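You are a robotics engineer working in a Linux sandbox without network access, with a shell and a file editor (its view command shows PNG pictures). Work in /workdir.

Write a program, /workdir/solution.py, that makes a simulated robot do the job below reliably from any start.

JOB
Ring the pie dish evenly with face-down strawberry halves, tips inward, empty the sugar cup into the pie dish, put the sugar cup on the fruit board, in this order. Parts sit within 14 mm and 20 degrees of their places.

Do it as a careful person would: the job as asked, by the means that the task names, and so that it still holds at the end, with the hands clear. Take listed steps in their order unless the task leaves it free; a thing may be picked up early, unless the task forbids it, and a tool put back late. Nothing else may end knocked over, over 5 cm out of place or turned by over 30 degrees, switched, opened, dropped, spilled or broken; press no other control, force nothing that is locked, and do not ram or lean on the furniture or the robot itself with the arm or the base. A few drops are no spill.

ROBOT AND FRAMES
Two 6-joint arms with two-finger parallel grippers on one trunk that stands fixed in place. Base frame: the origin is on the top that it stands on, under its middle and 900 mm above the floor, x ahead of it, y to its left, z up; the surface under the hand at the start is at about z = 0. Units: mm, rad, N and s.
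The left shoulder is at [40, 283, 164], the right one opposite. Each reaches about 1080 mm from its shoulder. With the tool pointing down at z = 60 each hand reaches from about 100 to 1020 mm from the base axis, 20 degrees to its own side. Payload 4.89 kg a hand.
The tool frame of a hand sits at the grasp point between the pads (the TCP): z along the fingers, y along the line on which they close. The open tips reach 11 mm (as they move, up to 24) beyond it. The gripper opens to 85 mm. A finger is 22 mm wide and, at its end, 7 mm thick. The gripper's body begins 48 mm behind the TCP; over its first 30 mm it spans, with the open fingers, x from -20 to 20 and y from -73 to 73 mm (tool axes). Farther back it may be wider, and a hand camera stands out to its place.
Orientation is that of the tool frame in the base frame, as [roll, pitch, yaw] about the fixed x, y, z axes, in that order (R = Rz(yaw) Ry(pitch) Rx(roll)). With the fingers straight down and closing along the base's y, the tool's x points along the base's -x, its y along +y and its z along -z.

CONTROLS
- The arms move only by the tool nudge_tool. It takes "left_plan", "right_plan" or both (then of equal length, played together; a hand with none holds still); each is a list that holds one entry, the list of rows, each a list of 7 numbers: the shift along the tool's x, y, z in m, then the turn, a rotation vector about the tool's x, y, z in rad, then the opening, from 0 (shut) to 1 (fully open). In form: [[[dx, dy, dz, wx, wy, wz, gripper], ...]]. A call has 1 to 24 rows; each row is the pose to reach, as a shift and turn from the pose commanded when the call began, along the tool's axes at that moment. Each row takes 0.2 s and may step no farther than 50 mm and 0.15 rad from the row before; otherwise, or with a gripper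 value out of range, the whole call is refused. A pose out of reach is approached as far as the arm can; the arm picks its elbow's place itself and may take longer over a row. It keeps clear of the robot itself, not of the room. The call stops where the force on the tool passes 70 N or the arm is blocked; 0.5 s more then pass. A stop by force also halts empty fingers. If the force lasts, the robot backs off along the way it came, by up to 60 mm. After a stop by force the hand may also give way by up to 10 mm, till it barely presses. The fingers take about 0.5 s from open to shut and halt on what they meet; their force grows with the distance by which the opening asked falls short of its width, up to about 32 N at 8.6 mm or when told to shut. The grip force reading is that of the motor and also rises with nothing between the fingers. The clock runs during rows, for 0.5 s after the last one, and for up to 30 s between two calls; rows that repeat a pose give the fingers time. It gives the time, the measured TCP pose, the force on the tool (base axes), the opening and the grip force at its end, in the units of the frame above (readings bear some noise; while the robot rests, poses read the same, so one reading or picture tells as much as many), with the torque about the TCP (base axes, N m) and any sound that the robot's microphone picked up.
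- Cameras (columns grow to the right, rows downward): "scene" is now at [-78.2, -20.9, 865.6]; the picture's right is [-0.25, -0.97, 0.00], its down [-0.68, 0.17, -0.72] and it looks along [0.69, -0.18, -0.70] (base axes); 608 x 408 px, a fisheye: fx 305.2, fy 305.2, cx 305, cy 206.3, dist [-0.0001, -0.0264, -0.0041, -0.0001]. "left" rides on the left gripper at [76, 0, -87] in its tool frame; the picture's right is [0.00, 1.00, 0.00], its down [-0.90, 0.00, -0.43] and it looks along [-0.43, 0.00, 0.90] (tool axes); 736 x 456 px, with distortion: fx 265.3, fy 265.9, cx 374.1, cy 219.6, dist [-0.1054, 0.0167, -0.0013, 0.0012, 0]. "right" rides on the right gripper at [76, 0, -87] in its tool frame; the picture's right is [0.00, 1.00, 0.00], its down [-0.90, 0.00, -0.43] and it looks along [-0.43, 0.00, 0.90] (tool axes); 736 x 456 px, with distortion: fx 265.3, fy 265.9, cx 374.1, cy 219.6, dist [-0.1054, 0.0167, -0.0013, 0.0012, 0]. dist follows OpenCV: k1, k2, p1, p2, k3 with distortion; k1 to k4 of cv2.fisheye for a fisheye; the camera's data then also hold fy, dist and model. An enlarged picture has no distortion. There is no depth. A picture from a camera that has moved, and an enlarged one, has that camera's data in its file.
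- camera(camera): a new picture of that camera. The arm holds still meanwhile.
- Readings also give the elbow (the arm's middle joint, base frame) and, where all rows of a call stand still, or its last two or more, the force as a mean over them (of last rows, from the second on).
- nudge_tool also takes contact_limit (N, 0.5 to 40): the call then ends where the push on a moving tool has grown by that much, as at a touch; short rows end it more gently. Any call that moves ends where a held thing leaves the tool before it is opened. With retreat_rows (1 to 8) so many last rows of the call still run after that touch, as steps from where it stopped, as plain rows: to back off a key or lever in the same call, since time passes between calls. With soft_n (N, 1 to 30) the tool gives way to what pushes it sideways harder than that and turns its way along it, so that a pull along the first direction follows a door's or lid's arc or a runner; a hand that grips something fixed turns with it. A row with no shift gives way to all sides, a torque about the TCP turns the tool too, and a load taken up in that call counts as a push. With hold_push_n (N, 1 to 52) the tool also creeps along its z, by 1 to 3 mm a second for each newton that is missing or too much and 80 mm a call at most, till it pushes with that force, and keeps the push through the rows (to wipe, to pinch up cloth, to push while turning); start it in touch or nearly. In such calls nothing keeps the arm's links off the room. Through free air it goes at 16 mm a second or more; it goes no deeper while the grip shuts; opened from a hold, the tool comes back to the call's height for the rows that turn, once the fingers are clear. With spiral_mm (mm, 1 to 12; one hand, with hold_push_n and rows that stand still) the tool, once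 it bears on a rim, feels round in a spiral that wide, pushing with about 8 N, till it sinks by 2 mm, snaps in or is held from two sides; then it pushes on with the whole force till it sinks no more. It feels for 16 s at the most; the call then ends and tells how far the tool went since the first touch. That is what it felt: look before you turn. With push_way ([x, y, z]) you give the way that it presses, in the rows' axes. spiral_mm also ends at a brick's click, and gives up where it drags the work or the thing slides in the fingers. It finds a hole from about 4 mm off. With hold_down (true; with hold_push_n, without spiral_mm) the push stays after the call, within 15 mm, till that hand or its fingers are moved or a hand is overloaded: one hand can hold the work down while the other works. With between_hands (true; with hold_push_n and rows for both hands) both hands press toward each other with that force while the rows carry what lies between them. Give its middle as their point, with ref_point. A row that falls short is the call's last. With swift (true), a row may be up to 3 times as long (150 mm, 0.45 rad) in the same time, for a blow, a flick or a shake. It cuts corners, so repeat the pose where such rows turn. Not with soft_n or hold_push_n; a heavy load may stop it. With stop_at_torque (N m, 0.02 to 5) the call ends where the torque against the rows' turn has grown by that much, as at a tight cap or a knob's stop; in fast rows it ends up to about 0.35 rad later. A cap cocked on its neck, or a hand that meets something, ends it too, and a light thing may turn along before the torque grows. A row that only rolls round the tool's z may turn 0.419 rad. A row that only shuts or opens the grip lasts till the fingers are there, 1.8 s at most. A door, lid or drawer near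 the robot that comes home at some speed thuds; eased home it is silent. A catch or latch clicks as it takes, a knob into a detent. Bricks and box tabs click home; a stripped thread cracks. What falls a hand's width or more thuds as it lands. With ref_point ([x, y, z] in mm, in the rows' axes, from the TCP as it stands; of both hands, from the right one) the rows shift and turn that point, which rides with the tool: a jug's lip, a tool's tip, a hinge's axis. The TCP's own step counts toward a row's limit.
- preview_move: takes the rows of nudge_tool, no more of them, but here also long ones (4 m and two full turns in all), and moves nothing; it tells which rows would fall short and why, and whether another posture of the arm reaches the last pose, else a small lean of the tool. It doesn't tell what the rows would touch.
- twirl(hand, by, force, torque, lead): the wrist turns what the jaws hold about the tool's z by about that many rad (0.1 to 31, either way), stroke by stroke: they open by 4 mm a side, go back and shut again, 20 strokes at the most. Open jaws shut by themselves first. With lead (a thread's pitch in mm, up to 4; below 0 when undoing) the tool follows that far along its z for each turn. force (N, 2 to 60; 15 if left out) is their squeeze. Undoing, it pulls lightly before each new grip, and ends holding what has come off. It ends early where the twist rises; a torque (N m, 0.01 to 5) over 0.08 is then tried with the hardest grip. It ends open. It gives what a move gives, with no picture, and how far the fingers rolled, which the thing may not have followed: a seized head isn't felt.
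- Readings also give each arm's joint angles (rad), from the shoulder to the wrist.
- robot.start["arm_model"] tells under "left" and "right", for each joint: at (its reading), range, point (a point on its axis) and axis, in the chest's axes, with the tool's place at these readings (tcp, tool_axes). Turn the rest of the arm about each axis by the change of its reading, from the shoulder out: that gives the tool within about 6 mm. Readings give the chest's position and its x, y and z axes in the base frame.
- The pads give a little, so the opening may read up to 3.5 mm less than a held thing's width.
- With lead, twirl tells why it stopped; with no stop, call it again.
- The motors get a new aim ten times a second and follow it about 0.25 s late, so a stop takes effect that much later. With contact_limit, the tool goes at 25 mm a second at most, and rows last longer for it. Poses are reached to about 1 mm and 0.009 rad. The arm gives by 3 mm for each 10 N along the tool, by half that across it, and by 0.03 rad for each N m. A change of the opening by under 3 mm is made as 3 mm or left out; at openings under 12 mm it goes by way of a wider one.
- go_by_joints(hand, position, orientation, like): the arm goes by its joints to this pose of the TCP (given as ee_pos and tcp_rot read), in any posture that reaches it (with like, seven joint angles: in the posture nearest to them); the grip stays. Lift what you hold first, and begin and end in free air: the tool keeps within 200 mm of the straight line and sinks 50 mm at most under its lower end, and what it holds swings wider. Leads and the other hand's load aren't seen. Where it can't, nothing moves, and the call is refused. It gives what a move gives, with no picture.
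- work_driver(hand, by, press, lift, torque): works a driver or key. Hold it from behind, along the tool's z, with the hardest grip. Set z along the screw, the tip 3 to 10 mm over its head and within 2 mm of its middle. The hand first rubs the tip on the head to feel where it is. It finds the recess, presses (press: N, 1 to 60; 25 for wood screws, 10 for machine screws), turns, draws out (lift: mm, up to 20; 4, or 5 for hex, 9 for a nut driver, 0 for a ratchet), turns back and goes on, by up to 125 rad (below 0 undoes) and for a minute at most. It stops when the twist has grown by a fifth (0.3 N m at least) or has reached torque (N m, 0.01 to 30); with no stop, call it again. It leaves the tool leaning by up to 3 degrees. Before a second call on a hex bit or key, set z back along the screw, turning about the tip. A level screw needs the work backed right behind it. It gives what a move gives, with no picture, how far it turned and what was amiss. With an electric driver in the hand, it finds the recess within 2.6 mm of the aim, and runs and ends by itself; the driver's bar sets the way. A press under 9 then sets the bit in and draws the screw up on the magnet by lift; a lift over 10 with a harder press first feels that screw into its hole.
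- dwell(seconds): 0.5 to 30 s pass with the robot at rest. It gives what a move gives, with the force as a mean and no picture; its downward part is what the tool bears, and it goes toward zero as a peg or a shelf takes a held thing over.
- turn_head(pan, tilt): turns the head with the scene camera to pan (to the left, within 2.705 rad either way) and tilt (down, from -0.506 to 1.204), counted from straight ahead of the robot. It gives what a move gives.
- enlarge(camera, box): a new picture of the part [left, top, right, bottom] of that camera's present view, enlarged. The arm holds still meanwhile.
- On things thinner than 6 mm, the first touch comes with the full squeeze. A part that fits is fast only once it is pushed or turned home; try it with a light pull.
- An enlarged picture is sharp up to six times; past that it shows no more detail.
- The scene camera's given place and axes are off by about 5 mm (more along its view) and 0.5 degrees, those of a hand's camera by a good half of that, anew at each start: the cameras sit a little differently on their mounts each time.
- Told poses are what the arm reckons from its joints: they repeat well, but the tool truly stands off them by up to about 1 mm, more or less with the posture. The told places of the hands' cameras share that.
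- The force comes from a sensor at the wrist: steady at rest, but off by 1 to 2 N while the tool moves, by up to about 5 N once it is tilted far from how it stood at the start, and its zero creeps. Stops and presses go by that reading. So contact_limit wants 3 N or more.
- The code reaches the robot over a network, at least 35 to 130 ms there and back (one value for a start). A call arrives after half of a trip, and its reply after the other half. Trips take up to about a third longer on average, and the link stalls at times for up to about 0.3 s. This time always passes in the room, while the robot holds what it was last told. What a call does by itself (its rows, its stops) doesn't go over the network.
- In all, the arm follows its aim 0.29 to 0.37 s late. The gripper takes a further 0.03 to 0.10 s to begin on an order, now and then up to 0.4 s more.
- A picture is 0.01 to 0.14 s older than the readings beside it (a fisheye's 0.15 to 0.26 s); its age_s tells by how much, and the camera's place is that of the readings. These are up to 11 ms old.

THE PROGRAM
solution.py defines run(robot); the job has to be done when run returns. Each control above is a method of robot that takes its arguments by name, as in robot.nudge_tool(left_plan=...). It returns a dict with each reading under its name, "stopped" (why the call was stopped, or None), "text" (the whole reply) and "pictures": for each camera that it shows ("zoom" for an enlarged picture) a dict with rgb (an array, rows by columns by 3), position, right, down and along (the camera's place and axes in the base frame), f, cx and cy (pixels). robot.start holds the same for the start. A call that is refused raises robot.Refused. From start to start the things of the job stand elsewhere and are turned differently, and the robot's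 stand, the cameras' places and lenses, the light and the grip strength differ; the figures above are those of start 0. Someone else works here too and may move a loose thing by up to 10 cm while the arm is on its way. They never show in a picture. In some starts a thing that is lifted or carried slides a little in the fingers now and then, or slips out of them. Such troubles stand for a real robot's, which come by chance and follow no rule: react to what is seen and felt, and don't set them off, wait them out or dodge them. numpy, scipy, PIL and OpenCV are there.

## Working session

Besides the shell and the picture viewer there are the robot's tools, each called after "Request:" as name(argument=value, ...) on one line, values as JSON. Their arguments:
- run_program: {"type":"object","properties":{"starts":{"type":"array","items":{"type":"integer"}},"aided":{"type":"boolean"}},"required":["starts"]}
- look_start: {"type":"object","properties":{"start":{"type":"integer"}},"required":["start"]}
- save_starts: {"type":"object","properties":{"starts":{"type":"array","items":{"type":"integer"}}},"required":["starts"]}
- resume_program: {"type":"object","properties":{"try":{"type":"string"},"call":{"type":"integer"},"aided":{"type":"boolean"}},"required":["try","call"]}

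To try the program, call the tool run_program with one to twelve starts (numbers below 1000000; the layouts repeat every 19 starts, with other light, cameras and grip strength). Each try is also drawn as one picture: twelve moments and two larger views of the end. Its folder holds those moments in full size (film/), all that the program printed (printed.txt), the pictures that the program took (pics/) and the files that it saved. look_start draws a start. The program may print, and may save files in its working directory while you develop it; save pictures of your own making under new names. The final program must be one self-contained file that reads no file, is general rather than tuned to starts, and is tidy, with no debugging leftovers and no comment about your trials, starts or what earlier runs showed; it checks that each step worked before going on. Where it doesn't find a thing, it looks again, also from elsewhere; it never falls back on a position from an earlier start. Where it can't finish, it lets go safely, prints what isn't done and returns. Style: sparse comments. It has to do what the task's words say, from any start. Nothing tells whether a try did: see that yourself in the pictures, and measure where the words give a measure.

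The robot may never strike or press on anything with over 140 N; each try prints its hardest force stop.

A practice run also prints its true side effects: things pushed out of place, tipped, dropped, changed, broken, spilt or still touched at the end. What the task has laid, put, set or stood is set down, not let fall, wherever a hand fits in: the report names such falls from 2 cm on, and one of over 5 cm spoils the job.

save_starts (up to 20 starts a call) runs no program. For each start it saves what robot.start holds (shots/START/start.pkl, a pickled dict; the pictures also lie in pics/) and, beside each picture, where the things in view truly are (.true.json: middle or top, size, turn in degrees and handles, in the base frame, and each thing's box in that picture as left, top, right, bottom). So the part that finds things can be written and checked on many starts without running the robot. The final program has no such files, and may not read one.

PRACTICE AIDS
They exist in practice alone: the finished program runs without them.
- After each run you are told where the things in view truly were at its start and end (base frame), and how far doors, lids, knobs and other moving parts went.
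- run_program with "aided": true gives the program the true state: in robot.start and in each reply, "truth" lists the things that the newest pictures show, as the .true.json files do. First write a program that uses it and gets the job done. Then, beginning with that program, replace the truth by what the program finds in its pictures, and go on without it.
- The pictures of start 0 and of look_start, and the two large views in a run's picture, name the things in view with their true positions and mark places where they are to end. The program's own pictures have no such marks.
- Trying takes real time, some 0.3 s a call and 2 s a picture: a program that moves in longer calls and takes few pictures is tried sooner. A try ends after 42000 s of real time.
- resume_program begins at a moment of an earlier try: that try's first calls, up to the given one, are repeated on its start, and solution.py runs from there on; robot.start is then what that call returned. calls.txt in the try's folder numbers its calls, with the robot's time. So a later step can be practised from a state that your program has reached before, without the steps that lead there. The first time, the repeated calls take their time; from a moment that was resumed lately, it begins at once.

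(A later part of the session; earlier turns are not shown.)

```bash
cd /workdir && ls && wc -l src/*.py && cat build.py && cat src/a_vision.py
```

```text
base.py
build.py
exp1.py
exp2.py
exp3.py
exp4_tail.py
exp5_tail.py
exp6_tail.py
exp7_tail.py
exp8_tail.py
exp9_tail.py
fitshape.py
mont.py
pics
rec.py
runs
shots
solution.py
src
start0
summ.py
t1.py
t2.py
t3.py
tab.py
vis0.py
  289 src/a_vision.py
  126 src/b_arm.py
  569 src/c_job.py
   47 src/dev.py
 1031 total
import sys
s=''.join(open(f'src/{n}.py').read() for n in('a_vision','b_arm','c_job'))
if len(sys.argv)>1 and sys.argv[1]=='final':
    s=''.join(l for l in s.splitlines(True) if '#DEV' not in l)
else:
    s+=open('src/dev.py').read()
    for f in sys.argv[1:]: s+=open(f).read()
compile(s,'solution.py','exec'); open('solution.py','w').write(s); print(len(s.splitlines()),'lines')
"""Ring the pie dish with strawberry halves, pour the sugar in, stand the cup on the fruit board."""
from collections import namedtuple

import cv2
import numpy as np
from scipy.optimize import least_squares, linear_sum_assignment
from scipy.spatial.transform import Rotation

# Sizes of the things, in mm.
DISH_R, DISH_H, FLOOR_R, FLOOR_Z = 101.0, 40.0, 80.0, 5.0
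BOARD_SIZE, BOARD_Z = np.array([260.0, 170.0]), 12.0
CUP_R, CUP_H = 22.5, 34.0
# Radius of a half along its axis, from the cut end to the tip.
PROFILE = [(-21.8, 13.9), (-19.8, 16.3), (-16.3, 17.5), (-11.2, 18.1), (-5.1, 17.5), (2.0, 15.8),
           (9.2, 12.7), (14.2, 9.8), (18.3, 6.7), (20.8, 3.6), (21.8, 1.8)]
HALF_SHAPE = np.array([[s, r * np.cos(a), r * np.sin(a)]
                       for s, r in PROFILE for a in np.linspace(0, np.pi, 11)])

Half = namedtuple("Half", "xy tip z misfit")
Board = namedtuple("Board", "xy turn")


def unit(angle):
    return np.stack([np.cos(angle), np.sin(angle)], -1)


def wrap(angle):
    return (angle + np.pi) % (2 * np.pi) - np.pi


def dist(a, b=0.0):
    return np.linalg.norm(np.subtract(a, b), axis=-1)


def bearing(v):
    return np.arctan2(v[1], v[0])


def circle(n):
    return np.arange(n) * 2 * np.pi / n


def blur(image, sigma):
    return cv2.GaussianBlur(image, (0, 0), sigma)


COMPASS = unit(circle(32)).T


# ---------------------------------------------------------------- pictures

class Grid:
    """A level patch of the room as an image: rows along x, columns along y."""

    def __init__(self, centre, reach, step):
        reach = np.broadcast_to(reach, 2)
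        self.step, self.corner = step, np.asarray(centre) - reach
        self.shape = tuple((2 * reach / step).astype(int) + 1)
        self.xy = self.corner + step * np.stack(np.indices(self.shape), -1)

    def shifted(self, image, offset):
        """The image's value at every grid point plus the offset."""
        move = np.float32([[1, 0, -offset[1] / self.step], [0, 1, -offset[0] / self.step]])
        return cv2.warpAffine(image, move, self.shape[::-1])

    def sample(self, image, xy):
        at = ((xy - self.corner) / self.step).astype(np.float32).reshape(-1, np.shape(xy)[-2], 2)
        return cv2.remap(image, at[..., 1], at[..., 0], cv2.INTER_LINEAR).reshape(np.shape(xy)[:-1])

    def peaks(self, score, count, apart):
        score, found = score.copy(), []
        for _ in range(count):
            at = np.unravel_index(score.argmax(), self.shape)
            found.append((self.xy[at], float(score[at])))
            score[dist(self.xy, self.xy[at]) < apart] = -np.inf
        return found


class View:
    """A hand camera's picture; `mount` is that camera's shift and turn off its told place."""

    def __init__(self, picture, mount):
        self.rgb = picture["rgb"].astype(np.float32)
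        self.focal = np.array([picture["f"], picture.get("fy", picture["f"])])
        self.middle = np.array([picture["cx"], picture["cy"]])
        self.lens = np.array(picture.get("dist", np.zeros(5)), float)
        self.told_origin = np.array(picture["position"], float)
        self.told_axes = np.array([picture[k] for k in ("right", "down", "along")], float)
        self.size = np.array(self.rgb.shape[1::-1])
        self.mount = mount

    def pose(self):
        turn = Rotation.from_rotvec(self.mount[3:]).as_matrix()
        return self.told_origin + self.mount[:3] @ self.told_axes, turn.T @ self.told_axes

    def pixels(self, xy, z):
        origin, axes = self.pose()
        v = (xy - origin[:2]) @ axes[:, :2].T + (z - origin[2]) * axes[:, 2]
        x, y = np.moveaxis(np.clip(v[..., :2] / np.maximum(v[..., 2:], 1e-3), -3, 3), -1, 0)
        k1, k2, p1, p2, k3 = self.lens
        r = x * x + y * y
        radial = 1 + r * (k1 + r * (k2 + r * k3))
        bent = np.stack([x * radial + 2 * p1 * x * y + p2 * (r + 2 * x * x),
                         y * radial + 2 * p2 * x * y + p1 * (r + 2 * y * y)], -1)
        return np.where(r[..., None] < 5, bent * self.focal + self.middle, -100.0)

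    def rays(self, pixels):
        bent = ((pixels - self.middle) / self.focal).reshape(-1, 1, 2)
        flat = cv2.undistortPointsIter(bent, np.eye(3), self.lens, None, None, (cv2.TERM_CRITERIA_COUNT, 30, 0))
        return np.c_[flat[:, 0], np.ones(len(flat))]

    def cast(self, rays, z):
        origin, axes = self.pose()
        way = rays @ axes
        return origin[:2] + way[:, :2] * (z - origin[2]) / np.minimum(way[:, 2:], -1e-3)

    def plan(self, grid, z):
        """The level z seen from straight above, and where the picture covers it."""
        at = self.pixels(grid.xy, z).astype(np.float32)
        coarser = np.median(dist(at[1:], at[:-1]))
        source = blur(self.rgb, 0.4 * coarser) if coarser > 1.3 else self.rgb
        image = cv2.remap(source, at[..., 0], at[..., 1], cv2.INTER_LINEAR, borderMode=cv2.BORDER_REPLICATE)
        return image, np.all((at > 1) & (at < self.size - 2), -1)


def colourfulness(image):
    return (image.max(-1) - image.min(-1)) / (image.max(-1) + 20)


# ---------------------------------------------------------------- halves

def red_outlines(view):
    """Convex outlines of the red things in a picture, as rays."""
    image = cv2.resize(blur(view.rgb, 0.8), None, fx=2, fy=2)
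    red, green, blue = np.moveaxis(image, -1, 0)
    redness = red - np.maximum(green, blue) - np.maximum(green - blue, 0)
    core = cv2.morphologyEx((redness > 0.2 * (red + green) + 4).astype(np.uint8), cv2.MORPH_OPEN, np.ones((3, 3)))
    fringe = redness > 0.33 * cv2.dilate(redness * core, np.ones((11, 11))) + 1
    mask = cv2.morphologyEx(core | cv2.dilate(core, np.ones((7, 7))) & fringe, cv2.MORPH_OPEN, np.ones((3, 3)))
    outlines = []
    for contour in cv2.findContours(mask, cv2.RETR_EXTERNAL, cv2.CHAIN_APPROX_SIMPLE)[0]:
        hull = (cv2.convexHull(contour)[:, 0] + 0.5) / 2 - 0.5
        if cv2.contourArea(contour) > 250 and hull.min() > 1 and np.all(hull < view.size - 2):
            outlines.append(view.rays(hull))
    return outlines


def outline_error(view, seen, xy, tip, z):
    """By how much the seen outline sticks out of a face-down half's, in every direction."""
    origin = view.pose()[0]
    flat = xy + HALF_SHAPE[:, :2] @ [unit(tip), unit(tip + np.pi / 2)]
    shadow = origin[:2] + (flat - origin[:2]) * (origin[2] - z) / (origin[2] - z - HALF_SHAPE[:, 2:])
    error = (seen @ COMPASS).max(0) - (shadow @ COMPASS).max(0)
    return error - np.clip(error.mean(), -2.0, 1.5)


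def fit_half(view, rays, z):
    seen = view.cast(rays, z)

    def centred(tip):
        xy = seen.mean(0)
        for _ in range(2):
            xy = xy + 1.9 * (COMPASS * outline_error(view, seen, xy, tip, z)).mean(1)
        return (outline_error(view, seen, xy, tip, z) ** 2).sum(), [*xy, tip]

    fit = least_squares(lambda p: outline_error(view, seen, p[:2], p[2], z), min(map(centred, circle(18)))[1])
    return Half(fit.x[:2], wrap(fit.x[2]), z, np.sqrt((fit.fun ** 2).mean()))


# ---------------------------------------------------------------- rims

def line_strength(grey, angle, width, length):
    """Response to a thin dark line that runs across the direction `angle`; sizes in pixels."""
    span = np.arange(-int(2 * length), int(2 * length) + 1)
    rows, cols = np.meshgrid(span, span, indexing="ij")
    across = (rows * np.cos(angle) + cols * np.sin(angle)) / width
    along = (cols * np.cos(angle) - rows * np.sin(angle)) / length
    bell = np.exp(-0.5 * (across ** 2 + along ** 2))
    kernel = bell * (across ** 2 - (bell * across ** 2).sum() / bell.sum())
    return cv2.filter2D(grey, -1, (kernel / bell.sum()).astype(np.float32))


def rim_votes(view, grid, radius, z, width):
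    """For every grid point: the summed evidence of a rim round it, and the share of that rim in view."""
    image, seen = view.plan(grid, z)
    grey = np.log(image.mean(-1) + 8)
    seen = seen.astype(np.float32)
    angles = circle(48)[:24]
    lines = np.array([line_strength(grey, a, width / grid.step, (0.6 * radius ** 0.5 + 1) / grid.step) ** 2
                      for a in angles])
    busy = blur(lines.mean(0), 2 * width / grid.step)
    lines = np.sqrt(np.minimum(lines / (busy + (np.median(busy[seen > 0]) if seen.any() else 1.0) + 1e-9), 6))
    coloured = 0.7 * (colourfulness(image) > 0.38).astype(np.float32)
    votes, cover = np.zeros((2, *grid.shape), np.float32)
    for k, angle in enumerate(angles):
        line = blur(lines[k] - lines[(k + 12) % 24] - coloured, width / grid.step) * seen
        for way in (unit(angle), -unit(angle)):
            votes += grid.shifted(line, radius * way) / 48
            cover += grid.shifted(seen, radius * way) / 48
    return votes, cover


def find_rims(views, centre, reach, radius, z, step, count=1):
    """The likeliest middles of a level rim within reach of a point, with their scores."""
    grid = Grid(centre, np.add(reach, radius + 12), step)
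    votes, cover = np.sum([rim_votes(view, grid, radius, z, 1.2 * step) for view in views], 0)
    score = blur(votes, 1.0) / np.maximum(cover, 0.7)
    score[np.any(np.abs(grid.xy - centre) > reach, -1)] = -np.inf
    return grid.peaks(score, count, 25)


def steel_look(views, xy, z):
    """How much a spot looks like the inside of a steel cup: darker than its surroundings, and colourless."""
    grid = Grid(xy, 46, 2.0)
    off = dist(grid.xy, xy)
    for view in sorted(views, key=lambda view: dist(view.told_origin[:2], xy)):
        image, seen = view.plan(grid, z)
        if seen[off < CUP_R].all():
            grey = np.log(image.mean(-1) + 8)
            darker = np.median(grey[off > CUP_R + 8]) - np.median(grey[off < CUP_R - 3])
            return min(darker, 0.5) - 3 * (colourfulness(image) > 0.38).mean()
    return -1.0


def graininess(view, centre, z):
    """Relative contrast of grain-sized texture on the floor of the cup."""
    grid = Grid(centre, 18, 0.3)
    grey = np.log(view.plan(grid, z)[0].mean(-1) + 8)
    return float(np.abs(blur(grey, 1.5) - blur(grey, 4))[dist(grid.xy, centre) < 11].mean())


# ---------------------------------------------------------------- board

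def board_edge(turn):
    """Points along the board's edges about its middle, and their inward normals."""
    points, normals = [], []
    for k in range(4):
        out, along = unit(turn + k * np.pi / 2), unit(turn + (k + 1) * np.pi / 2)
        depth, length = np.roll(BOARD_SIZE, k) / 2
        for s in np.arange(15 - length, length - 14, 5):
            points.append(depth * out + s * along)
            normals.append(-out)
    return np.array(points), np.array(normals)


def find_board(view, centre, reach, turns=circle(90)[:45]):
    """The pale rectangle of the board's size near a point: its pose, and how well its edges show."""
    grid = Grid(centre, reach + 170, 1.5)
    image, seen = view.plan(grid, BOARD_Z)
    hand = cv2.dilate((image.max(-1) < 0.25 * np.percentile(view.rgb, 80)).astype(np.uint8), np.ones((5, 5)))
    seen = (seen & (hand == 0)).astype(np.float32)
    pale = np.log(image[..., :2].min(-1) + 8)
    plain = seen * (colourfulness(image) < 0.38)

    def best(sigma, places, turns, count):
        change = sigma * np.array(np.gradient(blur(pale, sigma)))
        slope = change / (np.hypot(*change) + 0.018) * plain
        table = []
        for turn in turns:
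            points, normals = board_edge(turn)
            points = places.xy.reshape(-1, 1, 2) + points
            total = sum(grid.sample(slope[i], points) @ normals[:, i] for i in (0, 1))
            table.append(total / np.maximum(grid.sample(seen, points).sum(1) + 10, 0.45 * len(normals)))
        table = np.reshape(table, (-1, *places.shape))
        return [(Board(xy, turns[table[:, dist(places.xy, xy) == 0].argmax()]), score)
                for xy, score in places.peaks(table.max(0), count, 20)]

    return max((best(1.2, Grid(rough.xy, 8, 0.5), rough.turn + np.radians(np.arange(-4, 4.1, 0.5)), 1)[0]
                for rough, _ in best(3.5, Grid(centre, reach, 5.0), turns, 3)), key=lambda found: found[1])


def off_board(board, xy):
    """How far a point lies outside the board; below zero inside."""
    local = (xy - board.xy) @ np.array([unit(board.turn), unit(board.turn + np.pi / 2)]).T
    return (np.abs(local) - BOARD_SIZE / 2).max(-1)


def calibrate(mount, sightings, halves):
    """Fits a camera's mount to outlines (view, rays, index of the half) seen from several sides."""
    def errors(p):
        mount[:] = p[:6]
        poses = p[6:].reshape(-1, 3)
        parts = [outline_error(view, view.cast(rays, halves[k].z), poses[k, :2], poses[k, 2], halves[k].z)
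                 for view, rays, k in sightings]
        return np.concatenate(parts + [p[:3] / 3, p[3:6] / 0.004])

    guess = np.concatenate([mount] + [[*half.xy, half.tip] for half in halves])
    fit = least_squares(errors, guess, loss="soft_l1", f_scale=0.5, x_scale="jac", max_nfev=20)
    return float(np.sqrt((errors(fit.x) ** 2).mean()))
```

```bash
cd /workdir && cat src/b_arm.py && cat src/dev.py && cat summ.py
```

```text
# ---------------------------------------------------------------- arms

FULL_GAP = 85.0
CAMERA_OUT, CAMERA_BACK = 76.0, 87.0
TRAVEL_Z, LOOK_Z, PARK_Z = 100.0, 185.0, 320.0


def tips(gap):
    """How far the fingertips reach beyond the TCP."""
    return np.interp(gap, [0, 20, 38, 50, 60, 85], [24.3, 24.3, 23.2, 21.2, 19.1, 11.5])


def tool_axes(yaw, lean=0.0):
    """At yaw 0 the hand camera is on the robot's side; a lean swings the fingers toward the camera."""
    return Rotation.from_euler("ZY", [yaw, lean + np.pi]).as_matrix()


class Arm:
    def __init__(self, robot, side):
        self.robot, self.side = robot, side
        self.base = np.array(robot.start["arm_model"][side]["point"][0][:2])
        self.outward = np.sign(self.base[1])
        self.mount, self.calibrated = np.zeros(6), False
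        self.asked_gap = FULL_GAP
        self.read(robot.start)

    def read(self, reply):
        self.pos = np.array(reply[self.side + "_ee_pos"], float)
        self.axes = Rotation.from_euler("xyz", reply[self.side + "_tcp_rot"]).as_matrix()
        self.gap, self.squeeze = reply[self.side + "_finger_gap"], reply[self.side + "_grasp_force"]
        self.xy, self.z = self.pos[:2], self.pos[2]
        self.lean = np.arctan2(self.axes[2, 0], -self.axes[2, 2])
        self.yaw = bearing(self.axes[:, 1]) - np.pi / 2

    def heading(self, xy):
        """Direction of the arm's plane when its wrist is over xy."""
        return bearing(xy - self.base) + self.outward * np.arcsin(min(134 / dist(xy, self.base), 1))

    def reaches(self, xy, z, yaw, lean=0.0):
        axes = tool_axes(yaw, lean)
        wrist = np.r_[xy, z] - 242 * axes[:, 2]
        heading = self.heading(wrist[:2])
        link = np.cross(axes[:, 2], np.r_[unit(heading + np.pi / 2), 0])
        if dist(link) < 0.25:
            return False
        link /= dist(link)
        forearm_end = wrist - 100 * link
        span = np.hypot((forearm_end[:2] - self.base) @ unit(heading), forearm_end[2] - 164)
        return 200 < span < 800 and forearm_end[2] > 135 and -link @ axes[:, 0] > np.cos(2.85)

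    def unwound(self, xy, yaw):
        heading = self.heading(xy)
        return heading + wrap(yaw - heading)

    def play(self, poses, **options):
        rows = [[*(self.axes.T @ (pos - self.pos) / 1000), *Rotation.from_matrix(self.axes.T @ axes).as_rotvec(),
                 gap / FULL_GAP] for pos, axes, gap in poses]
        reply = self.robot.nudge_tool(**{self.side + "_plan": [np.array(rows).tolist()]}, **options)
        self.read(reply)
        if reply["stopped"]: log("stopped", self.pos, reply["stopped"][:110])  #DEV
        return not reply["stopped"]

    def go(self, xy=None, z=None, yaw=None, lean=None, gap=None, step=40.0, turn=0.13, touch=None):
        """Moves in a straight line; false if it was stopped on the way."""
        xy, z = self.xy if xy is None else xy, self.z if z is None else z
        goal = np.r_[xy, z, self.unwound(xy, self.yaw if yaw is None else yaw), self.lean if lean is None else lean]
        self.asked_gap = self.asked_gap if gap is None else gap
        options = {"contact_limit": touch} if touch else {}
        for _ in range(6):
            here = np.r_[self.pos, self.unwound(self.xy, self.yaw), self.lean]
            count = int(max(dist(goal[:3], here[:3]) / step, dist(goal[3:], here[3:]) / turn)) + 1
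            way = np.linspace(here, goal, count + 1)[1:25]
            if not self.play([(p[:3], tool_axes(*p[3:]), self.asked_gap) for p in way], **options):
                return False
            if count <= 24:
                return True
        return False

    def grip(self, *gaps):
        """Drives the fingers through these openings and lets them settle."""
        self.asked_gap = gaps[-1]
        self.play([(self.pos, self.axes, gap) for gap in gaps for _ in range(2)])

    def travel(self, xy, z, yaw, lean=0.0, gap=None):
        """Goes there with an empty hand, over everything on the counter."""
        if self.z < TRAVEL_Z - 5 and dist(xy, self.xy) > 25:
            self.go(z=TRAVEL_Z)
        if z < TRAVEL_Z - 5 and dist(xy, self.xy) > 25:
            self.go(xy, TRAVEL_Z, yaw, lean, gap)
        return self.go(xy, z, yaw, lean, gap)

    def park(self):
        spot = self.base + [380, 90 * self.outward]
        if dist(self.xy, spot) > 20:
            if self.z < LOOK_Z - 10:
                self.go(self.xy + 25 * unit(bearing(self.base - self.xy)) * (self.z > 60), LOOK_Z)
            self.go(spot, PARK_Z, 0.0, 0.0)

    def vantage(self, xy, z, yaws=None):
        """A hand pose at height z whose camera looks down on xy, or None."""
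        ahead = CAMERA_OUT - 0.17 * (z + CAMERA_BACK)
        options = [(abs(aside) + 8 * abs(wrap(yaw - self.yaw)),
                    xy + ahead * unit(yaw) + aside * unit(yaw + np.pi / 2), yaw)
                   for yaw in (circle(16) if yaws is None else yaws) for aside in np.linspace(-0.8, 0.8, 9) * z]
        for _, spot, yaw in sorted(options, key=lambda option: option[0]):
            if self.reaches(spot, z, yaw):
                return spot, z, yaw
        return None

    def look(self, xy=None, z=0.0, radius=0.0):
        """A picture; enlarged on the disc round xy if one is given."""
        if xy is not None:
            lens = View(self.robot.start["pictures"][self.side], np.zeros(6))
            lens.told_origin = self.pos + self.axes @ [CAMERA_OUT, 0, -CAMERA_BACK]
            lens.told_axes = lens.told_axes @ self.start_axes() @ self.axes.T
            ring = lens.pixels(xy + radius * COMPASS.T, z)
            low, high = np.clip(ring.min(0), 0, lens.size), np.clip(ring.max(0), 0, lens.size)
            if np.all(high - low > 40):
                reply = self.robot.enlarge(camera=self.side, box=[int(v) for v in (*low, *high)])
                return View(reply["pictures"]["zoom"], self.mount)
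        return View(self.robot.camera(camera=self.side)["pictures"][self.side], self.mount)

    def start_axes(self):
        return Rotation.from_euler("xyz", self.robot.start[self.side + "_tcp_rot"]).as_matrix()


import pickle, time
np.set_printoptions(precision=1, suppress=True, linewidth=200)
DEV = dict(tag='', rec=None, lines=[])
def tag(t): DEV['tag'] = t
def fmt(a):
    if isinstance(a, (float, np.floating)): return f'{a:.3g}' if abs(a) < 1 else f'{a:.1f}'
    if isinstance(a, (list, tuple)): return '(' + ' '.join(map(fmt, a)) + ')'
    return str(a)
def log(*a):
    r = DEV['rec']
    if r is None: return
    with open('log.txt', 'a') as f: f.write(f"{r.last['t']:6.1f} c{r.calls} p{r.n-1} " + ' '.join(map(fmt, a)) + '\n')
def check(name, xy, half=None):
    r = DEV['rec']
    if r is None: return
    T = [t for t in (r.truth or []) if t['name'] == name]
    if not T:
        log('   =', name, np.array(xy), *([np.degrees(half.tip), 'z', half.z, 'fit', half.misfit] if half else [])); return
    t = min(T, key=lambda t: dist(t['centre'][:2], xy))
    log('   ?', name, np.array(xy), 'err', xy - t['centre'][:2], *([np.degrees(wrap(half.tip - np.radians(t['yaw'] + 90))), 'tilt', t['tilt'], 'z', half.z, 'fit', half.misfit] if half else []))
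class Rec:
    def __init__(s, robot):
        s.r = robot; s.start = robot.start; s.Refused = robot.Refused; s.last = robot.start; s.n = 0; s.calls = 0
        s.truth = robot.start.get('truth'); s.known = {}; DEV['rec'] = s; s.mounts = {}
    def __getattr__(s, name):
        f = getattr(s.r, name)
        def call(**kw):
            out = f(**kw); s.calls += 1
            if 'left_ee_pos' in out: s.last = out
            if 'sound' in out.get('text', '') or 'thud' in out.get('text', ''): log('SOUND', [l for l in out['text'].split('\n') if 'sound' in l or 'thud' in l])
            if out.get('pictures'):
                s.truth = out.get('truth')
                for t in s.truth or []:
                    if t['name'] in ('pie dish', 'fruit board', 'sugar cup'):
                        o = s.known.get(t['name'])
                        if o is not None and dist(o, t['centre']) > 1.5: log('MOVED', t['name'], o, t['centre'], t['tilt'])
                        s.known[t['name']] = t['centre']
                for t in s.truth or []:
                    if t['name'] == 'strawberry half' and t['tilt'] > 6: log('TILTED', t['centre'], t['tilt'], t['yaw'])
            for c, p in out.get('pictures', {}).items():
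                q = {k: v for k, v in p.items() if k != 'rgb'}
                cv2.imwrite(f"p{s.n:03d}_{DEV['tag']}.png", p['rgb'][..., ::-1])
                pickle.dump(dict(pic=q, cam=kw.get('camera'), zoom=c == 'zoom', truth=out.get('truth'), read={k: v for k, v in s.last.items() if k not in ('pictures', 'truth', 'text')}), open(f"p{s.n:03d}_{DEV['tag']}.pkl", 'wb')); s.n += 1
            return out
        return call
import sys,glob,re
for d in sorted(glob.glob(f'runs/{sys.argv[1]}_start*'),key=lambda d:int(d.split('start')[1])):
    L=open(d+'/log.txt').read().splitlines()
    g=[float(l.split()[-1]) for l in L if ' grip ' in l]
    print('==',d[5:],L[-1].split()[:2],'moves',sum(' move ' in l for l in L),'F',(min(g),max(g)) if g else None,open(d+'/printed.txt').read().strip()[:200])
    last=''
    for l in L:
        if re.search('SLIP|grip2|left the tool|SOUND|TILTED' if len(sys.argv)<3 else sys.argv[2],l):
            key=l.split()[3]
            if key=='TILTED' and last==key: continue
            last=key; print('  ',l.strip()[:150])
```

```bash
cd /workdir && cat src/c_job.py
```

```text
# ---------------------------------------------------------------- the job

COUNTER_MIDDLE, COUNTER_REACH = np.array([620.0, 0.0]), np.array([240.0, 700.0])
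RING_R = 53.0            # the cut ends then lie just inside the dish's wall
GRIP_BACK = 7.5          # a half is held this far behind its middle, where it is widest
OPEN_GAP, HOLD_GAP, RELEASE_GAP = 47.0, 31.2, 41.5
CARRY_Z = 71.5           # a held half just clears the dish's rim
CUP_GRIP_Z, CUP_CARRY_Z, CUP_GAP = 30.0, 77.0, 62.0
CUP_LEAN, POUR_LEAN = np.radians(56), np.radians(-70)
GOOD_FIT = 1.3


class GiveUp(Exception):
    pass


def grip_point(xy, tip):
    return xy - GRIP_BACK * unit(tip)


def likely_cups(views):
    """Places that look like the cup, the likeliest first."""
    rims = find_rims(views, COUNTER_MIDDLE, COUNTER_REACH, CUP_R, CUP_H, 1.5, 16)
    return [xy for xy, _ in sorted(rims, key=lambda rim: -rim[1] - steel_look(views, rim[0], CUP_H))[:3]]


class Job:
    def __init__(self, robot):
        self.robot = robot
        self.arms = [Arm(robot, "left"), Arm(robot, "right")]
        self.arm = None
        self.dish = self.board = self.slipped_at = None
        self.inside, self.outside, self.bystanders, self.cup_guesses = [], [], [], []
        self.count = 0
        self.cup_full = True

    def use(self, arm):
        """Gives the working space to this arm."""
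        for other in self.arms:
            if other is not arm:
                other.park()
        self.arm = arm
        return arm

    def nearest_arm(self, xy):
        return min(self.arms, key=lambda arm: dist(arm.base, xy))

    def look_down_on(self, xy, z, radius, height=LOOK_Z):
        """A picture from above, by the working arm if it gets there."""
        arm = self.arm or self.nearest_arm(xy)
        pose = arm.vantage(xy, height)
        if pose is None:
            arm = self.nearest_arm(xy)
            pose = arm.vantage(xy, height)
        if pose is None:
            raise GiveUp("a thing is out of reach")
        self.use(arm).travel(*pose)
        return arm.look(xy, z, radius)

    # ------------------------------------------------------------ finding things

    def survey(self, attempt):
        """Wide pictures of the counter from both hands, from another place at each attempt."""
        x, spread, z, yaw = [(640, 0, 290, 0.0), (600, 80, 260, 0.5), (670, -30, 250, -0.4)][attempt % 3]
        spots = [np.array([x, 170.0 + spread]), np.array([x, -300.0 - spread])]
        for arm in self.arms:
            if arm.z < LOOK_Z - 10:
                arm.go(z=LOOK_Z)
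        for arm, spot in sorted(zip(self.arms, spots), key=lambda pair: pair[0] is not self.arm):
            arm.go(spot, z, yaw * arm.outward, 0.0, FULL_GAP)
        tag("survey")  #DEV
        return [view for arm in self.arms for view in (arm.look(), arm.look(arm.xy - 30 * unit(arm.yaw), 20, 170))]

    def level_at(self, xy):
        if self.dish is not None and dist(xy, self.dish) < DISH_R - 8:
            return FLOOR_Z
        return BOARD_Z if off_board(self.board, xy) < 0 else 0.0

    def halves_in(self, view):
        """Every red thing of about a half's size, as (half, outline)."""
        found = []
        for rays in red_outlines(view):
            seen = view.cast(rays, 12.0)
            if 15 < np.ptp(seen @ COMPASS, axis=0).max() < 100:
                found.append((fit_half(view, rays, self.level_at(seen.mean(0))), rays))
        return found

    def find_laden_board(self):
        """Finds the board by the halves on it; gives the pictures in which it was found."""
        for attempt in range(3):
            views = self.survey(attempt)
            fits = [fit_half(view, rays, BOARD_Z) for view in views for rays in red_outlines(view)]
            spots = np.array([half.xy for half in fits if half.misfit < 1.6]).reshape(-1, 2)
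            while len(spots):
                near = dist(spots[:, None], spots) < 130
                group = near[near.sum(1).argmax()]
                self.board, score = max((find_board(view, spots[group].mean(0), 90) for view in views[::2]),
                                        key=lambda found: found[1])
                log("board", score); check("fruit board", self.board.xy)  #DEV
                if score > 0.5 and (off_board(self.board, spots[group]) < 0).mean() > 0.5:
                    return views
                spots = spots[~group]
        raise GiveUp("the fruit board was not found")

    def first_look(self):
        opening = [View(self.robot.start["pictures"][arm.side], arm.mount) for arm in self.arms]
        views = self.find_laden_board()
        for view in opening:
            things = [half for half, _ in self.halves_in(view)]
            self.bystanders += [half.xy for half in things if half.z != BOARD_Z]
            self.count = max(self.count, sum(half.z == BOARD_Z and half.misfit < 3 for half in things))
        self.cup_guesses = likely_cups(views)
        log("cups", self.cup_guesses); check("sugar cup", self.cup_guesses[0])  #DEV
        self.find_dish(views)
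        self.use(self.nearest_arm(self.board.xy))
        self.look_at_board()
        self.count = max(self.count, len(self.outside))
        if not self.count:
            raise GiveUp("no strawberry halves were found")

    def find_dish(self, views=None):
        for attempt in range(3):
            guesses = find_rims(views or self.survey(attempt), COUNTER_MIDDLE, COUNTER_REACH, DISH_R - 2, DISH_H - 2,
                                1.5, 3)
            log("dishes", guesses); check("pie dish", guesses[0][0])  #DEV
            if any(self.see_dish(xy) for xy, score in guesses if score > 0.35):
                return
            views = None
        raise GiveUp("the pie dish was not found")

    def see_dish(self, near):
        """Measures the dish and the halves in it from above; false if it is not near that place."""
        for _ in range(2):
            tag("dish")  #DEV
            view = self.look_down_on(near, DISH_H, DISH_R + 10)
            (xy, score), = find_rims([view], near, 40, DISH_R - 0.5, DISH_H - 1, 0.7)
            log("dish", score); check("pie dish", xy)  #DEV
            if score < 0.35:
                return False
            if dist(xy, near) < 12:
                self.dish = xy
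                self.inside = [half for half, _ in self.halves_in(view) if dist(half.xy, xy) < DISH_R]
                for half in self.inside: check("strawberry half", half.xy, half)  #DEV
                return True
            near = xy
        return False

    def look_into_dish(self):
        if not self.see_dish(self.dish):
            self.find_dish()

    def look_at_board(self):
        """Measures the board and the halves on it."""
        for attempt in range(4):
            tag("board")  #DEV
            view = self.look_down_on(self.board.xy, BOARD_Z, 400, 240.0)
            board, score = find_board(view, self.board.xy, 130)
            log("board", score); check("fruit board", board.xy)  #DEV
            if score < 0.5:
                self.board = max((find_board(wide, self.board.xy, 200) for wide in self.survey(attempt)[::2]),
                                 key=lambda found: found[1])[0]
                continue
            settled, self.board = dist(board.xy, self.board.xy) < 25, board
            if settled:
                self.outside = [half for half, _ in self.halves_in(view) if half.z == BOARD_Z]
                for half in self.outside: check("strawberry half", half.xy, half)  #DEV
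                return
        raise GiveUp("the fruit board was not found")

    def find_strays(self, attempt):
        """Looks round the board and the dish for halves that lie on the counter."""
        tag("stray")  #DEV
        spots = [self.board.xy + share * (self.dish - self.board.xy)
                 for share in ((0.5, 0.0, 1.0), (0.3, 0.8, -0.3, 1.3))[attempt % 2]]
        for spot in spots if self.slipped_at is None else [self.slipped_at] + spots:
            for half, _ in self.halves_in(self.look_down_on(spot, 0.0, 500, 240.0 + 30 * (attempt % 2))):
                known = self.bystanders + [other.xy for other in self.inside + self.outside]
                near = min(off_board(self.board, half.xy), dist(half.xy, self.dish) - DISH_R) < 140
                if near and half.z == 0 and all(dist(half.xy, xy) > 28 for xy in known):
                    self.outside.append(half)
                    check("strawberry half", half.xy, half)  #DEV
            if len(self.inside) + len(self.outside) >= self.count:
                return

    def calibrate(self, arm, halves):
        """Finds how the hand camera really sits, from the halves seen from three sides."""
        halves = [half for half in halves if half.misfit < GOOD_FIT]
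        if arm.calibrated or len(halves) < 3:
            return
        self.use(arm)
        middle = np.mean([half.xy for half in halves], 0)
        while not arm.reaches(middle, 150, arm.heading(middle)):
            middle = middle + 15 * unit(bearing(arm.base - middle))
        sightings = []
        tag("calib")  #DEV
        for turn, height in ((-1.7, 150), (0.0, 110), (1.7, 150)):
            arm.travel(middle, height, arm.heading(middle) + turn, gap=FULL_GAP)
            view = arm.look()
            for half, rays in self.halves_in(view):
                k = int(np.argmin([dist(half.xy, other.xy) for other in halves]))
                if half.misfit < GOOD_FIT and dist(half.xy, halves[k].xy) < 14:
                    sightings.append((view, rays, k))
        if len(sightings) >= 8 and len({id(view) for view, _, _ in sightings}) == 3:
            error = calibrate(arm.mount, sightings, halves)
            log("calib", arm.side, len(sightings), error, arm.mount[:3], np.degrees(arm.mount[3:]))  #DEV
            arm.calibrated = error < 0.9
            if not arm.calibrated:
                arm.mount[:] = 0

    # ------------------------------------------------------------ the ring

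    def places(self, phase):
        return [(self.dish + RING_R * unit(angle), wrap(angle + np.pi)) for angle in phase + circle(self.count)]

    def sort_ring(self, phase):
        """For the ring at this phase: its free places, and the halves in the dish that are on none."""
        free, misplaced = [], list(self.inside)
        for xy, tip in self.places(phase):
            sitting = [k for k, half in enumerate(misplaced) if half.misfit < GOOD_FIT
                       and dist(half.xy, xy) < 6.5 and abs(wrap(half.tip - tip)) < np.radians(11)]
            if sitting:
                misplaced.pop(sitting[0])
            else:
                free.append((xy, tip))
        return free, misplaced

    def ring_phases(self):
        """The phase that the halves in the dish have set, or else a choice of phases."""
        angles = np.array([bearing(half.xy - self.dish) for half in self.inside])
        if len(angles):
            phase = min(angles, key=lambda angle: len(self.sort_ring(angle)[0]))
            off = wrap((angles - phase) * self.count) / self.count
            phase += off[np.abs(off) < 0.12].mean()
            if len(self.sort_ring(phase)[0]) < self.count:
                return [phase]
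        return circle(8) / self.count

    def way_to_carry(self, half, xy, tip):
        """The handiest (effort, arm, flip) to take a half to a place; flip 0 has the camera on the tip's side."""
        ways = [(1000.0, None, 0.0)]
        for arm in self.arms:
            for flip in (0.0, np.pi):
                ends = [(grip_point(*end), end[1] + np.pi + flip) for end in ((half.xy, half.tip), (xy, tip))]
                if all(arm.reaches(spot, TRAVEL_Z, yaw) for spot, yaw in ends):
                    swing = abs(arm.unwound(*ends[0]) - arm.unwound(*ends[1]))
                    stretch = max(dist(spot, arm.base) for spot, _ in ends)
                    effort = swing + max(stretch - 800, 0) / 30 + 2 * (arm is not self.arm) + 1.5 * (flip > 0)
                    ways.append((effort, arm, flip))
        return min(ways, key=lambda way: way[0])

    def next_move(self, phase):
        """Matches loose halves to free places; gives the whole effort and the move to make first."""
        free, misplaced = self.sort_ring(phase)
        loose = misplaced + self.outside
        ways = [[self.way_to_carry(half, *place) for place in free] for half in loose]
        effort = np.array([[way[0] for way in row] for row in ways])
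        for i, half in enumerate(loose):
            for k, (xy, _) in enumerate(free):
                if any(other is not half and dist(other.xy, xy) < 42 for other in misplaced):
                    effort[i, k] += 100
        pairs = list(zip(*linear_sum_assignment(effort)))
        i, k = min(pairs, key=lambda pair: effort[pair] + dist(loose[pair[0]].xy, self.dish) / 40
                   - 2000 * (pair[0] < len(misplaced)))
        move = (loose[i], free[k], *ways[i][k][1:]) if effort[i, k] < 100 else self.detour(loose[i], free[k][0])
        return sum(effort[pair] for pair in pairs), move

    def detour(self, half, goal):
        """A move to a free spot on the board, as near the goal as may be."""
        spots = Grid(self.board.xy, 130, 12).xy.reshape(-1, 2)
        for xy in spots[np.argsort(dist(spots, goal))]:
            if off_board(self.board, xy) < -32 and all(dist(xy, other.xy) > 58 for other in self.outside):
                _, arm, flip = self.way_to_carry(half, xy, half.tip)
                if arm:
                    return half, (xy, half.tip), arm, flip
        raise GiveUp("a strawberry half is out of reach")

    def lay_ring(self):
        searches = 0
        self.calibrate(self.arm, self.outside)
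        for _ in range(4 * self.count + 6):
            self.look_into_dish()
            phases = self.ring_phases()
            if not self.sort_ring(phases[0])[0]:
                return
            if len(self.inside) + len(self.outside) < self.count:
                self.look_at_board()
            if len(self.inside) + len(self.outside) < self.count:
                self.find_strays(searches)
                searches += 1
            if not self.outside and not self.sort_ring(phases[0])[1]:
                if searches > 2:
                    raise GiveUp("a strawberry half is missing")
                continue
            _, (half, place, arm, flip) = min(map(self.next_move, phases), key=lambda plan: plan[0])
            if not arm.calibrated:
                self.calibrate(arm, min(self.inside, self.outside, key=lambda halves: len(halves) < 3 or min(
                    dist(other.xy, arm.base) for other in halves) / 2000))
            log("move", arm.side, half.xy, "->", place[0], "flip", flip)  #DEV
            self.outside = [other for other in self.outside if other is not half]
            self.move_half(self.use(arm), half, place, flip)
        raise GiveUp("the halves would not stay in their places")

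    def move_half(self, arm, half, place, flip):
        half = self.take_half(arm, half, flip)
        if half is not None:
            lift = arm.z - half.z
            arm.go(z=CARRY_Z, step=15)
            for spot, insist in ((place, False), ((half.xy, half.tip), True)):
                if not self.holds_half(arm) or self.lay_half(arm, spot, flip, lift, insist):
                    break
            if arm.asked_gap < RELEASE_GAP:
                log("SLIPPED", arm.pos)  #DEV
                self.slipped_at = arm.xy
        arm.go(z=TRAVEL_Z)

    def take_half(self, arm, half, flip):
        """Grips a half lightly across its width; gives it as last seen, or None."""
        tag("hover")  #DEV
        for _ in range(3):
            arm.travel(grip_point(half.xy, half.tip), CARRY_Z, half.tip + np.pi + flip, gap=OPEN_GAP)
            seen = [other for other, _ in self.halves_in(arm.look(half.xy, half.z, 48))
                    if dist(other.xy, half.xy) < 25]
            if not seen:
                return None
            before, half = half, min(seen, key=lambda other: other.misfit)
            check("strawberry half", half.xy, half)  #DEV
            if dist(half.xy, before.xy) < 8 and abs(wrap(half.tip - before.tip)) < 0.25:
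                break
        xy, yaw = grip_point(half.xy, half.tip), half.tip + np.pi + flip
        if not arm.reaches(xy, CARRY_Z, yaw):
            return None
        ground = half.z + tips(OPEN_GAP)
        arm.go(xy, ground + 24, yaw, 0.0)
        if arm.go(xy, ground + 4, yaw, 0.0, step=5, touch=3):
            arm.go(xy, ground - 4, yaw, 0.0, step=1.5, touch=3)
        log("touch", arm.z - ground)  #DEV
        if arm.z > ground + 3.5:
            return None
        half = half._replace(z=arm.z - tips(OPEN_GAP))
        arm.go(xy, half.z + tips(34) + 0.7, yaw, 0.0)
        if self.squeeze_lightly(arm):
            return half
        arm.grip(OPEN_GAP)
        return None

    def squeeze_lightly(self, arm):
        """Shuts in one go to 4 or 5 mm under the half's width; a harder grip would crush it."""
        arm.grip(HOLD_GAP)
        log("grip", arm.gap, arm.squeeze)  #DEV
        if arm.squeeze < 2.0:
            arm.grip(RELEASE_GAP, arm.gap - 4.6)
            log("grip2", arm.gap, arm.squeeze)  #DEV
        return arm.squeeze >= 2.0

    def holds_half(self, arm):
        return arm.squeeze > 0.8

    def lay_half(self, arm, place, flip, lift, insist=False):
        """Carries the held half, whose face is `lift` under the TCP, to a place and sets it down."""
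        xy, yaw = grip_point(*place), place[1] + np.pi + flip
        arm.go(xy, CARRY_Z, yaw, 0.0, step=30)
        if not self.holds_half(arm):
            return False
        tag("held")  #DEV
        view = arm.look()
        expected = arm.xy + GRIP_BACK * unit(place[1])
        held = [fit_half(view, rays, arm.z - lift) for rays in red_outlines(view)
                if dist(view.cast(rays, arm.z - lift).mean(0), expected) < 25]
        log("held", arm.gap, arm.squeeze, [(h.xy - expected, np.degrees(wrap(h.tip - place[1])), h.misfit) for h in held])  #DEV
        if held and held[0].misfit < GOOD_FIT:
            twist = np.clip(wrap(place[1] - held[0].tip), -0.3, 0.3)
            offset = held[0].xy - arm.xy
            yaw, xy = yaw + twist, place[0] - dist(offset) * unit(bearing(offset) + twist)
        ground = self.level_at(place[0]) + lift
        if arm.go(xy, ground + 30, yaw, 0.0, touch=4) and arm.go(xy, ground + 6, yaw, 0.0, step=4, touch=3):
            arm.go(xy, ground + 0.5, yaw, 0.0, step=1.5, touch=3)
        log("laid", arm.z - ground, arm.squeeze)  #DEV
        if not self.holds_half(arm) or (arm.z > ground + 7 and not insist):
            arm.go(z=CARRY_Z, step=15)
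            return False
        arm.grip(RELEASE_GAP)
        arm.go(z=CARRY_Z, step=12)
        return True

    # ------------------------------------------------------------ the sugar

    def cup_yaws(self, arm, xy, z, leans=(CUP_LEAN,)):
        """Hand headings, best first, at which these leans are within reach; the fingers point inward."""
        yaws = arm.outward * np.pi / 2 + np.radians(sorted(range(-165, 181, 15), key=abs))
        return [yaw for yaw in yaws if all(arm.reaches(xy, z, yaw, lean) for lean in leans)]

    def clear_of_dish(self, xy, yaw):
        """Whether the leaning hand round a cup at xy stays off the dish's rim."""
        hand = np.array([(along, side * out) for along, out in ((-24, 40), (0, 42), (30, 58), (52, 73)) for side in (-1, 1)])
        off = dist(xy + hand @ [unit(yaw), unit(yaw + np.pi / 2)], self.dish) - DISH_R
        return np.all(off > 5) or np.all(off < -12)

    def see_cup(self, view, near, rim_z, reach):
        """The middle of the upright cup's rim, or None; notes whether sugar is left in it."""
        (xy, score), = find_rims([view], near, reach, CUP_R, rim_z - 0.5, 0.4)
        grains = graininess(view, xy, rim_z - CUP_H + 8)
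        log("cup", score, grains, steel_look([view], xy, rim_z)); check("sugar cup", xy)  #DEV
        if score < 0.85:
            return None
        self.cup_full, self.cup_guesses = grains > 0.018, [xy]
        return xy

    def cup_below(self, arm, near, rim_z, reach):
        return self.see_cup(arm.look(near, rim_z, CUP_R + reach + 8), near, rim_z, reach)

    def find_cup(self):
        """Looks down on the likely places, and over the whole counter again if it is at none."""
        for attempt in range(4):
            tag("findcup")  #DEV
            for near in self.cup_guesses:
                arm, rim_z = self.nearest_arm(near), self.level_at(near) + CUP_H
                pose = arm.vantage(near, LOOK_Z)
                if pose:
                    self.use(arm).travel(*pose)
                    xy = self.cup_below(arm, near, rim_z, 40)
                    if xy is not None:
                        return xy
            self.cup_guesses = likely_cups(self.survey(attempt))
        raise GiveUp("the sugar cup was not found standing")

    def holds_cup(self, arm):
        return abs(arm.gap - 2 * CUP_R) < 7 and arm.squeeze > 8

    def take_cup(self):
        """Takes the cup from the side and lifts it; gives the arm that holds it."""
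        for attempt in range(5):
            xy = self.find_cup()
            tag("cup")  #DEV
            arm, level = self.nearest_arm(xy), self.level_at(xy)
            yaws = sorted(self.cup_yaws(arm, xy, level + CUP_GRIP_Z), key=lambda yaw: not self.clear_of_dish(xy, yaw))
            if not yaws:
                raise GiveUp("the sugar cup is out of reach")
            yaw = yaws[attempt // 2 * 3 % len(yaws)]
            self.use(arm).travel(xy, level + TRAVEL_Z, yaw, CUP_LEAN, CUP_GAP)
            xy = self.cup_below(arm, xy, level + CUP_H, 25)
            if xy is None:
                continue
            arm.go(xy, level + CUP_GRIP_Z + 45, yaw, CUP_LEAN)
            if arm.go(xy, level + CUP_GRIP_Z, yaw, CUP_LEAN, step=4, touch=4):
                seen = self.cup_below(arm, xy, level + CUP_H, 12)
                if seen is not None and dist(seen, xy) < 7:
                    arm.grip(0)
                    log("cupgrip", arm.gap, arm.squeeze)  #DEV
                    if self.holds_cup(arm):
                        arm.go(z=CUP_CARRY_Z, step=12)
                    if self.holds_cup(arm):
                        return arm
                    arm.grip(CUP_GAP)
            arm.go(z=TRAVEL_Z + level, step=15)
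        raise GiveUp("the sugar cup could not be taken")

    def carry_cup(self, arm, xy, z, yaw, lean=CUP_LEAN, **pace):
        """Moves the held cup; false if it has slipped out, or met something."""
        moved = self.holds_cup(arm) and arm.go(xy, z, yaw, lean, **pace)
        self.cup_guesses = [arm.xy]
        return moved and self.holds_cup(arm)

    def stand_cup(self, arm, xy, yaw):
        """Carries the cup to a place, sets it down and lifts the hand off."""
        ground = CUP_GRIP_Z + self.level_at(xy)
        if self.carry_cup(arm, xy, CUP_CARRY_Z, yaw, step=25):
            tag("stand")  #DEV
            seen = self.cup_below(arm, xy, CUP_CARRY_Z - CUP_GRIP_Z + CUP_H, 14)
            xy = xy if seen is None else xy + arm.xy - seen
            if self.carry_cup(arm, xy, ground + 10, yaw, step=5, touch=4):
                self.carry_cup(arm, xy, ground - 8, yaw, step=1.5, touch=3)
            log("stood", arm.z - ground)  #DEV
        self.let_go(arm)

    def ring_below(self, arm):
        """Whether the hand camera shows the ring where it was last seen."""
        seen = [half for half, _ in self.halves_in(arm.look())]
        matches = sum(any(dist(half.xy, other.xy) < 12 for half in seen) for other in self.inside)
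        log("ring below", matches, [(min(dist(h.xy, o.xy) for o in self.inside), h.misfit) for h in seen if dist(h.xy, self.dish) < 100])  #DEV
        return matches >= 2

    def tip_cup(self, arm, xy, yaw, steepest):
        """Turns the cup over above xy and back, with the camera kept above the dish."""
        for lean, turn in ((-0.35, 0.1), (-0.79, 0.035), (-1.01, 0.035), (steepest, 0.05)):
            z = max(CUP_CARRY_Z, 68 - CAMERA_OUT * np.sin(lean) - CAMERA_BACK * np.cos(lean))
            if not self.carry_cup(arm, xy, z, yaw, lean, turn=turn):
                break
        else:
            self.robot.dwell(seconds=1.5)
        arm.go(xy, max(arm.z - 25, CUP_CARRY_Z + 10), yaw, max(arm.lean, -0.5), turn=0.1)
        arm.go(xy, CUP_CARRY_Z, yaw, CUP_LEAN, turn=0.1)

    def pour(self):
        """Empties the cup into the middle of the ring; gives the arm that still holds it, if one does."""
        for _ in range(5):
            arm = self.take_cup()
            tag("pour")  #DEV
            home = arm.xy, arm.yaw
            for steepest in POUR_LEAN - np.radians([0, 12, 20]):
                yaws = self.cup_yaws(arm, self.dish, 110, [CUP_LEAN, 0, steepest])
                if not yaws:
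                    break
                xy = self.dish + 10 * unit(yaws[0])
                if not self.carry_cup(arm, xy, CUP_CARRY_Z, yaws[0], step=25) or not self.ring_below(arm):
                    break
                self.tip_cup(arm, xy, yaws[0], steepest)
                if not self.holds_cup(arm):
                    break
                self.cup_below(arm, xy, CUP_CARRY_Z - CUP_GRIP_Z + CUP_H, 14)
                if not self.cup_full:
                    return arm
            self.stand_cup(arm, *home)
            self.find_cup()
            if not self.cup_full:
                return None
            self.lay_ring()
        raise GiveUp("the sugar would not leave the cup")

    def put_cup_away(self, arm):
        for _ in range(5):
            arm = arm or self.take_cup()
            xy = self.board.xy
            while not self.cup_yaws(arm, xy, CUP_GRIP_Z + BOARD_Z) and dist(xy, arm.xy) > 10:
                xy = xy + 10 * unit(bearing(arm.xy - xy))
            yaws = self.cup_yaws(arm, xy, CUP_GRIP_Z + BOARD_Z) or [arm.yaw]
            self.stand_cup(arm, xy, max(yaws, key=lambda yaw: self.clear_of_dish(xy, yaw)))
            self.look_at_board()
            if dist(self.find_cup(), self.board.xy) < 9:
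                return
            arm = None
        raise GiveUp("the sugar cup would not stay on the board")

    def let_go(self, arm):
        """Opens the hand, after lowering whatever it still holds till that touches down."""
        if arm.squeeze > 0.8 and arm.z > CUP_GRIP_Z + BOARD_Z + 12:
            arm.go(z=tips(arm.gap), step=3, touch=4)
        arm.grip(min(arm.gap + 17, FULL_GAP))
        arm.go(z=max(arm.z, TRAVEL_Z + BOARD_Z), step=15)

    def work(self):
        """Does the job; names each step as it begins."""
        yield "ring the pie dish with the halves"
        self.first_look()
        self.lay_ring()
        self.look_at_board()
        yield "empty the sugar cup into the dish"
        self.calibrate(self.nearest_arm(self.cup_guesses[0]), self.inside)
        self.lay_ring()
        arm = self.pour()
        yield "put the cup on the fruit board"
        self.put_cup_away(arm)
        yield "check the ring"
        self.look_into_dish()


def run(robot):
    robot = Rec(robot)  #DEV
    job, step = Job(robot), None
    try:
        for step in job.work():
            pass
    except (GiveUp, robot.Refused) as reason:
        print(f"Not done from this step on: {step} ({reason})")
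        if job.arm:
            job.let_go(job.arm)
    for arm in job.arms:
        arm.park()
```

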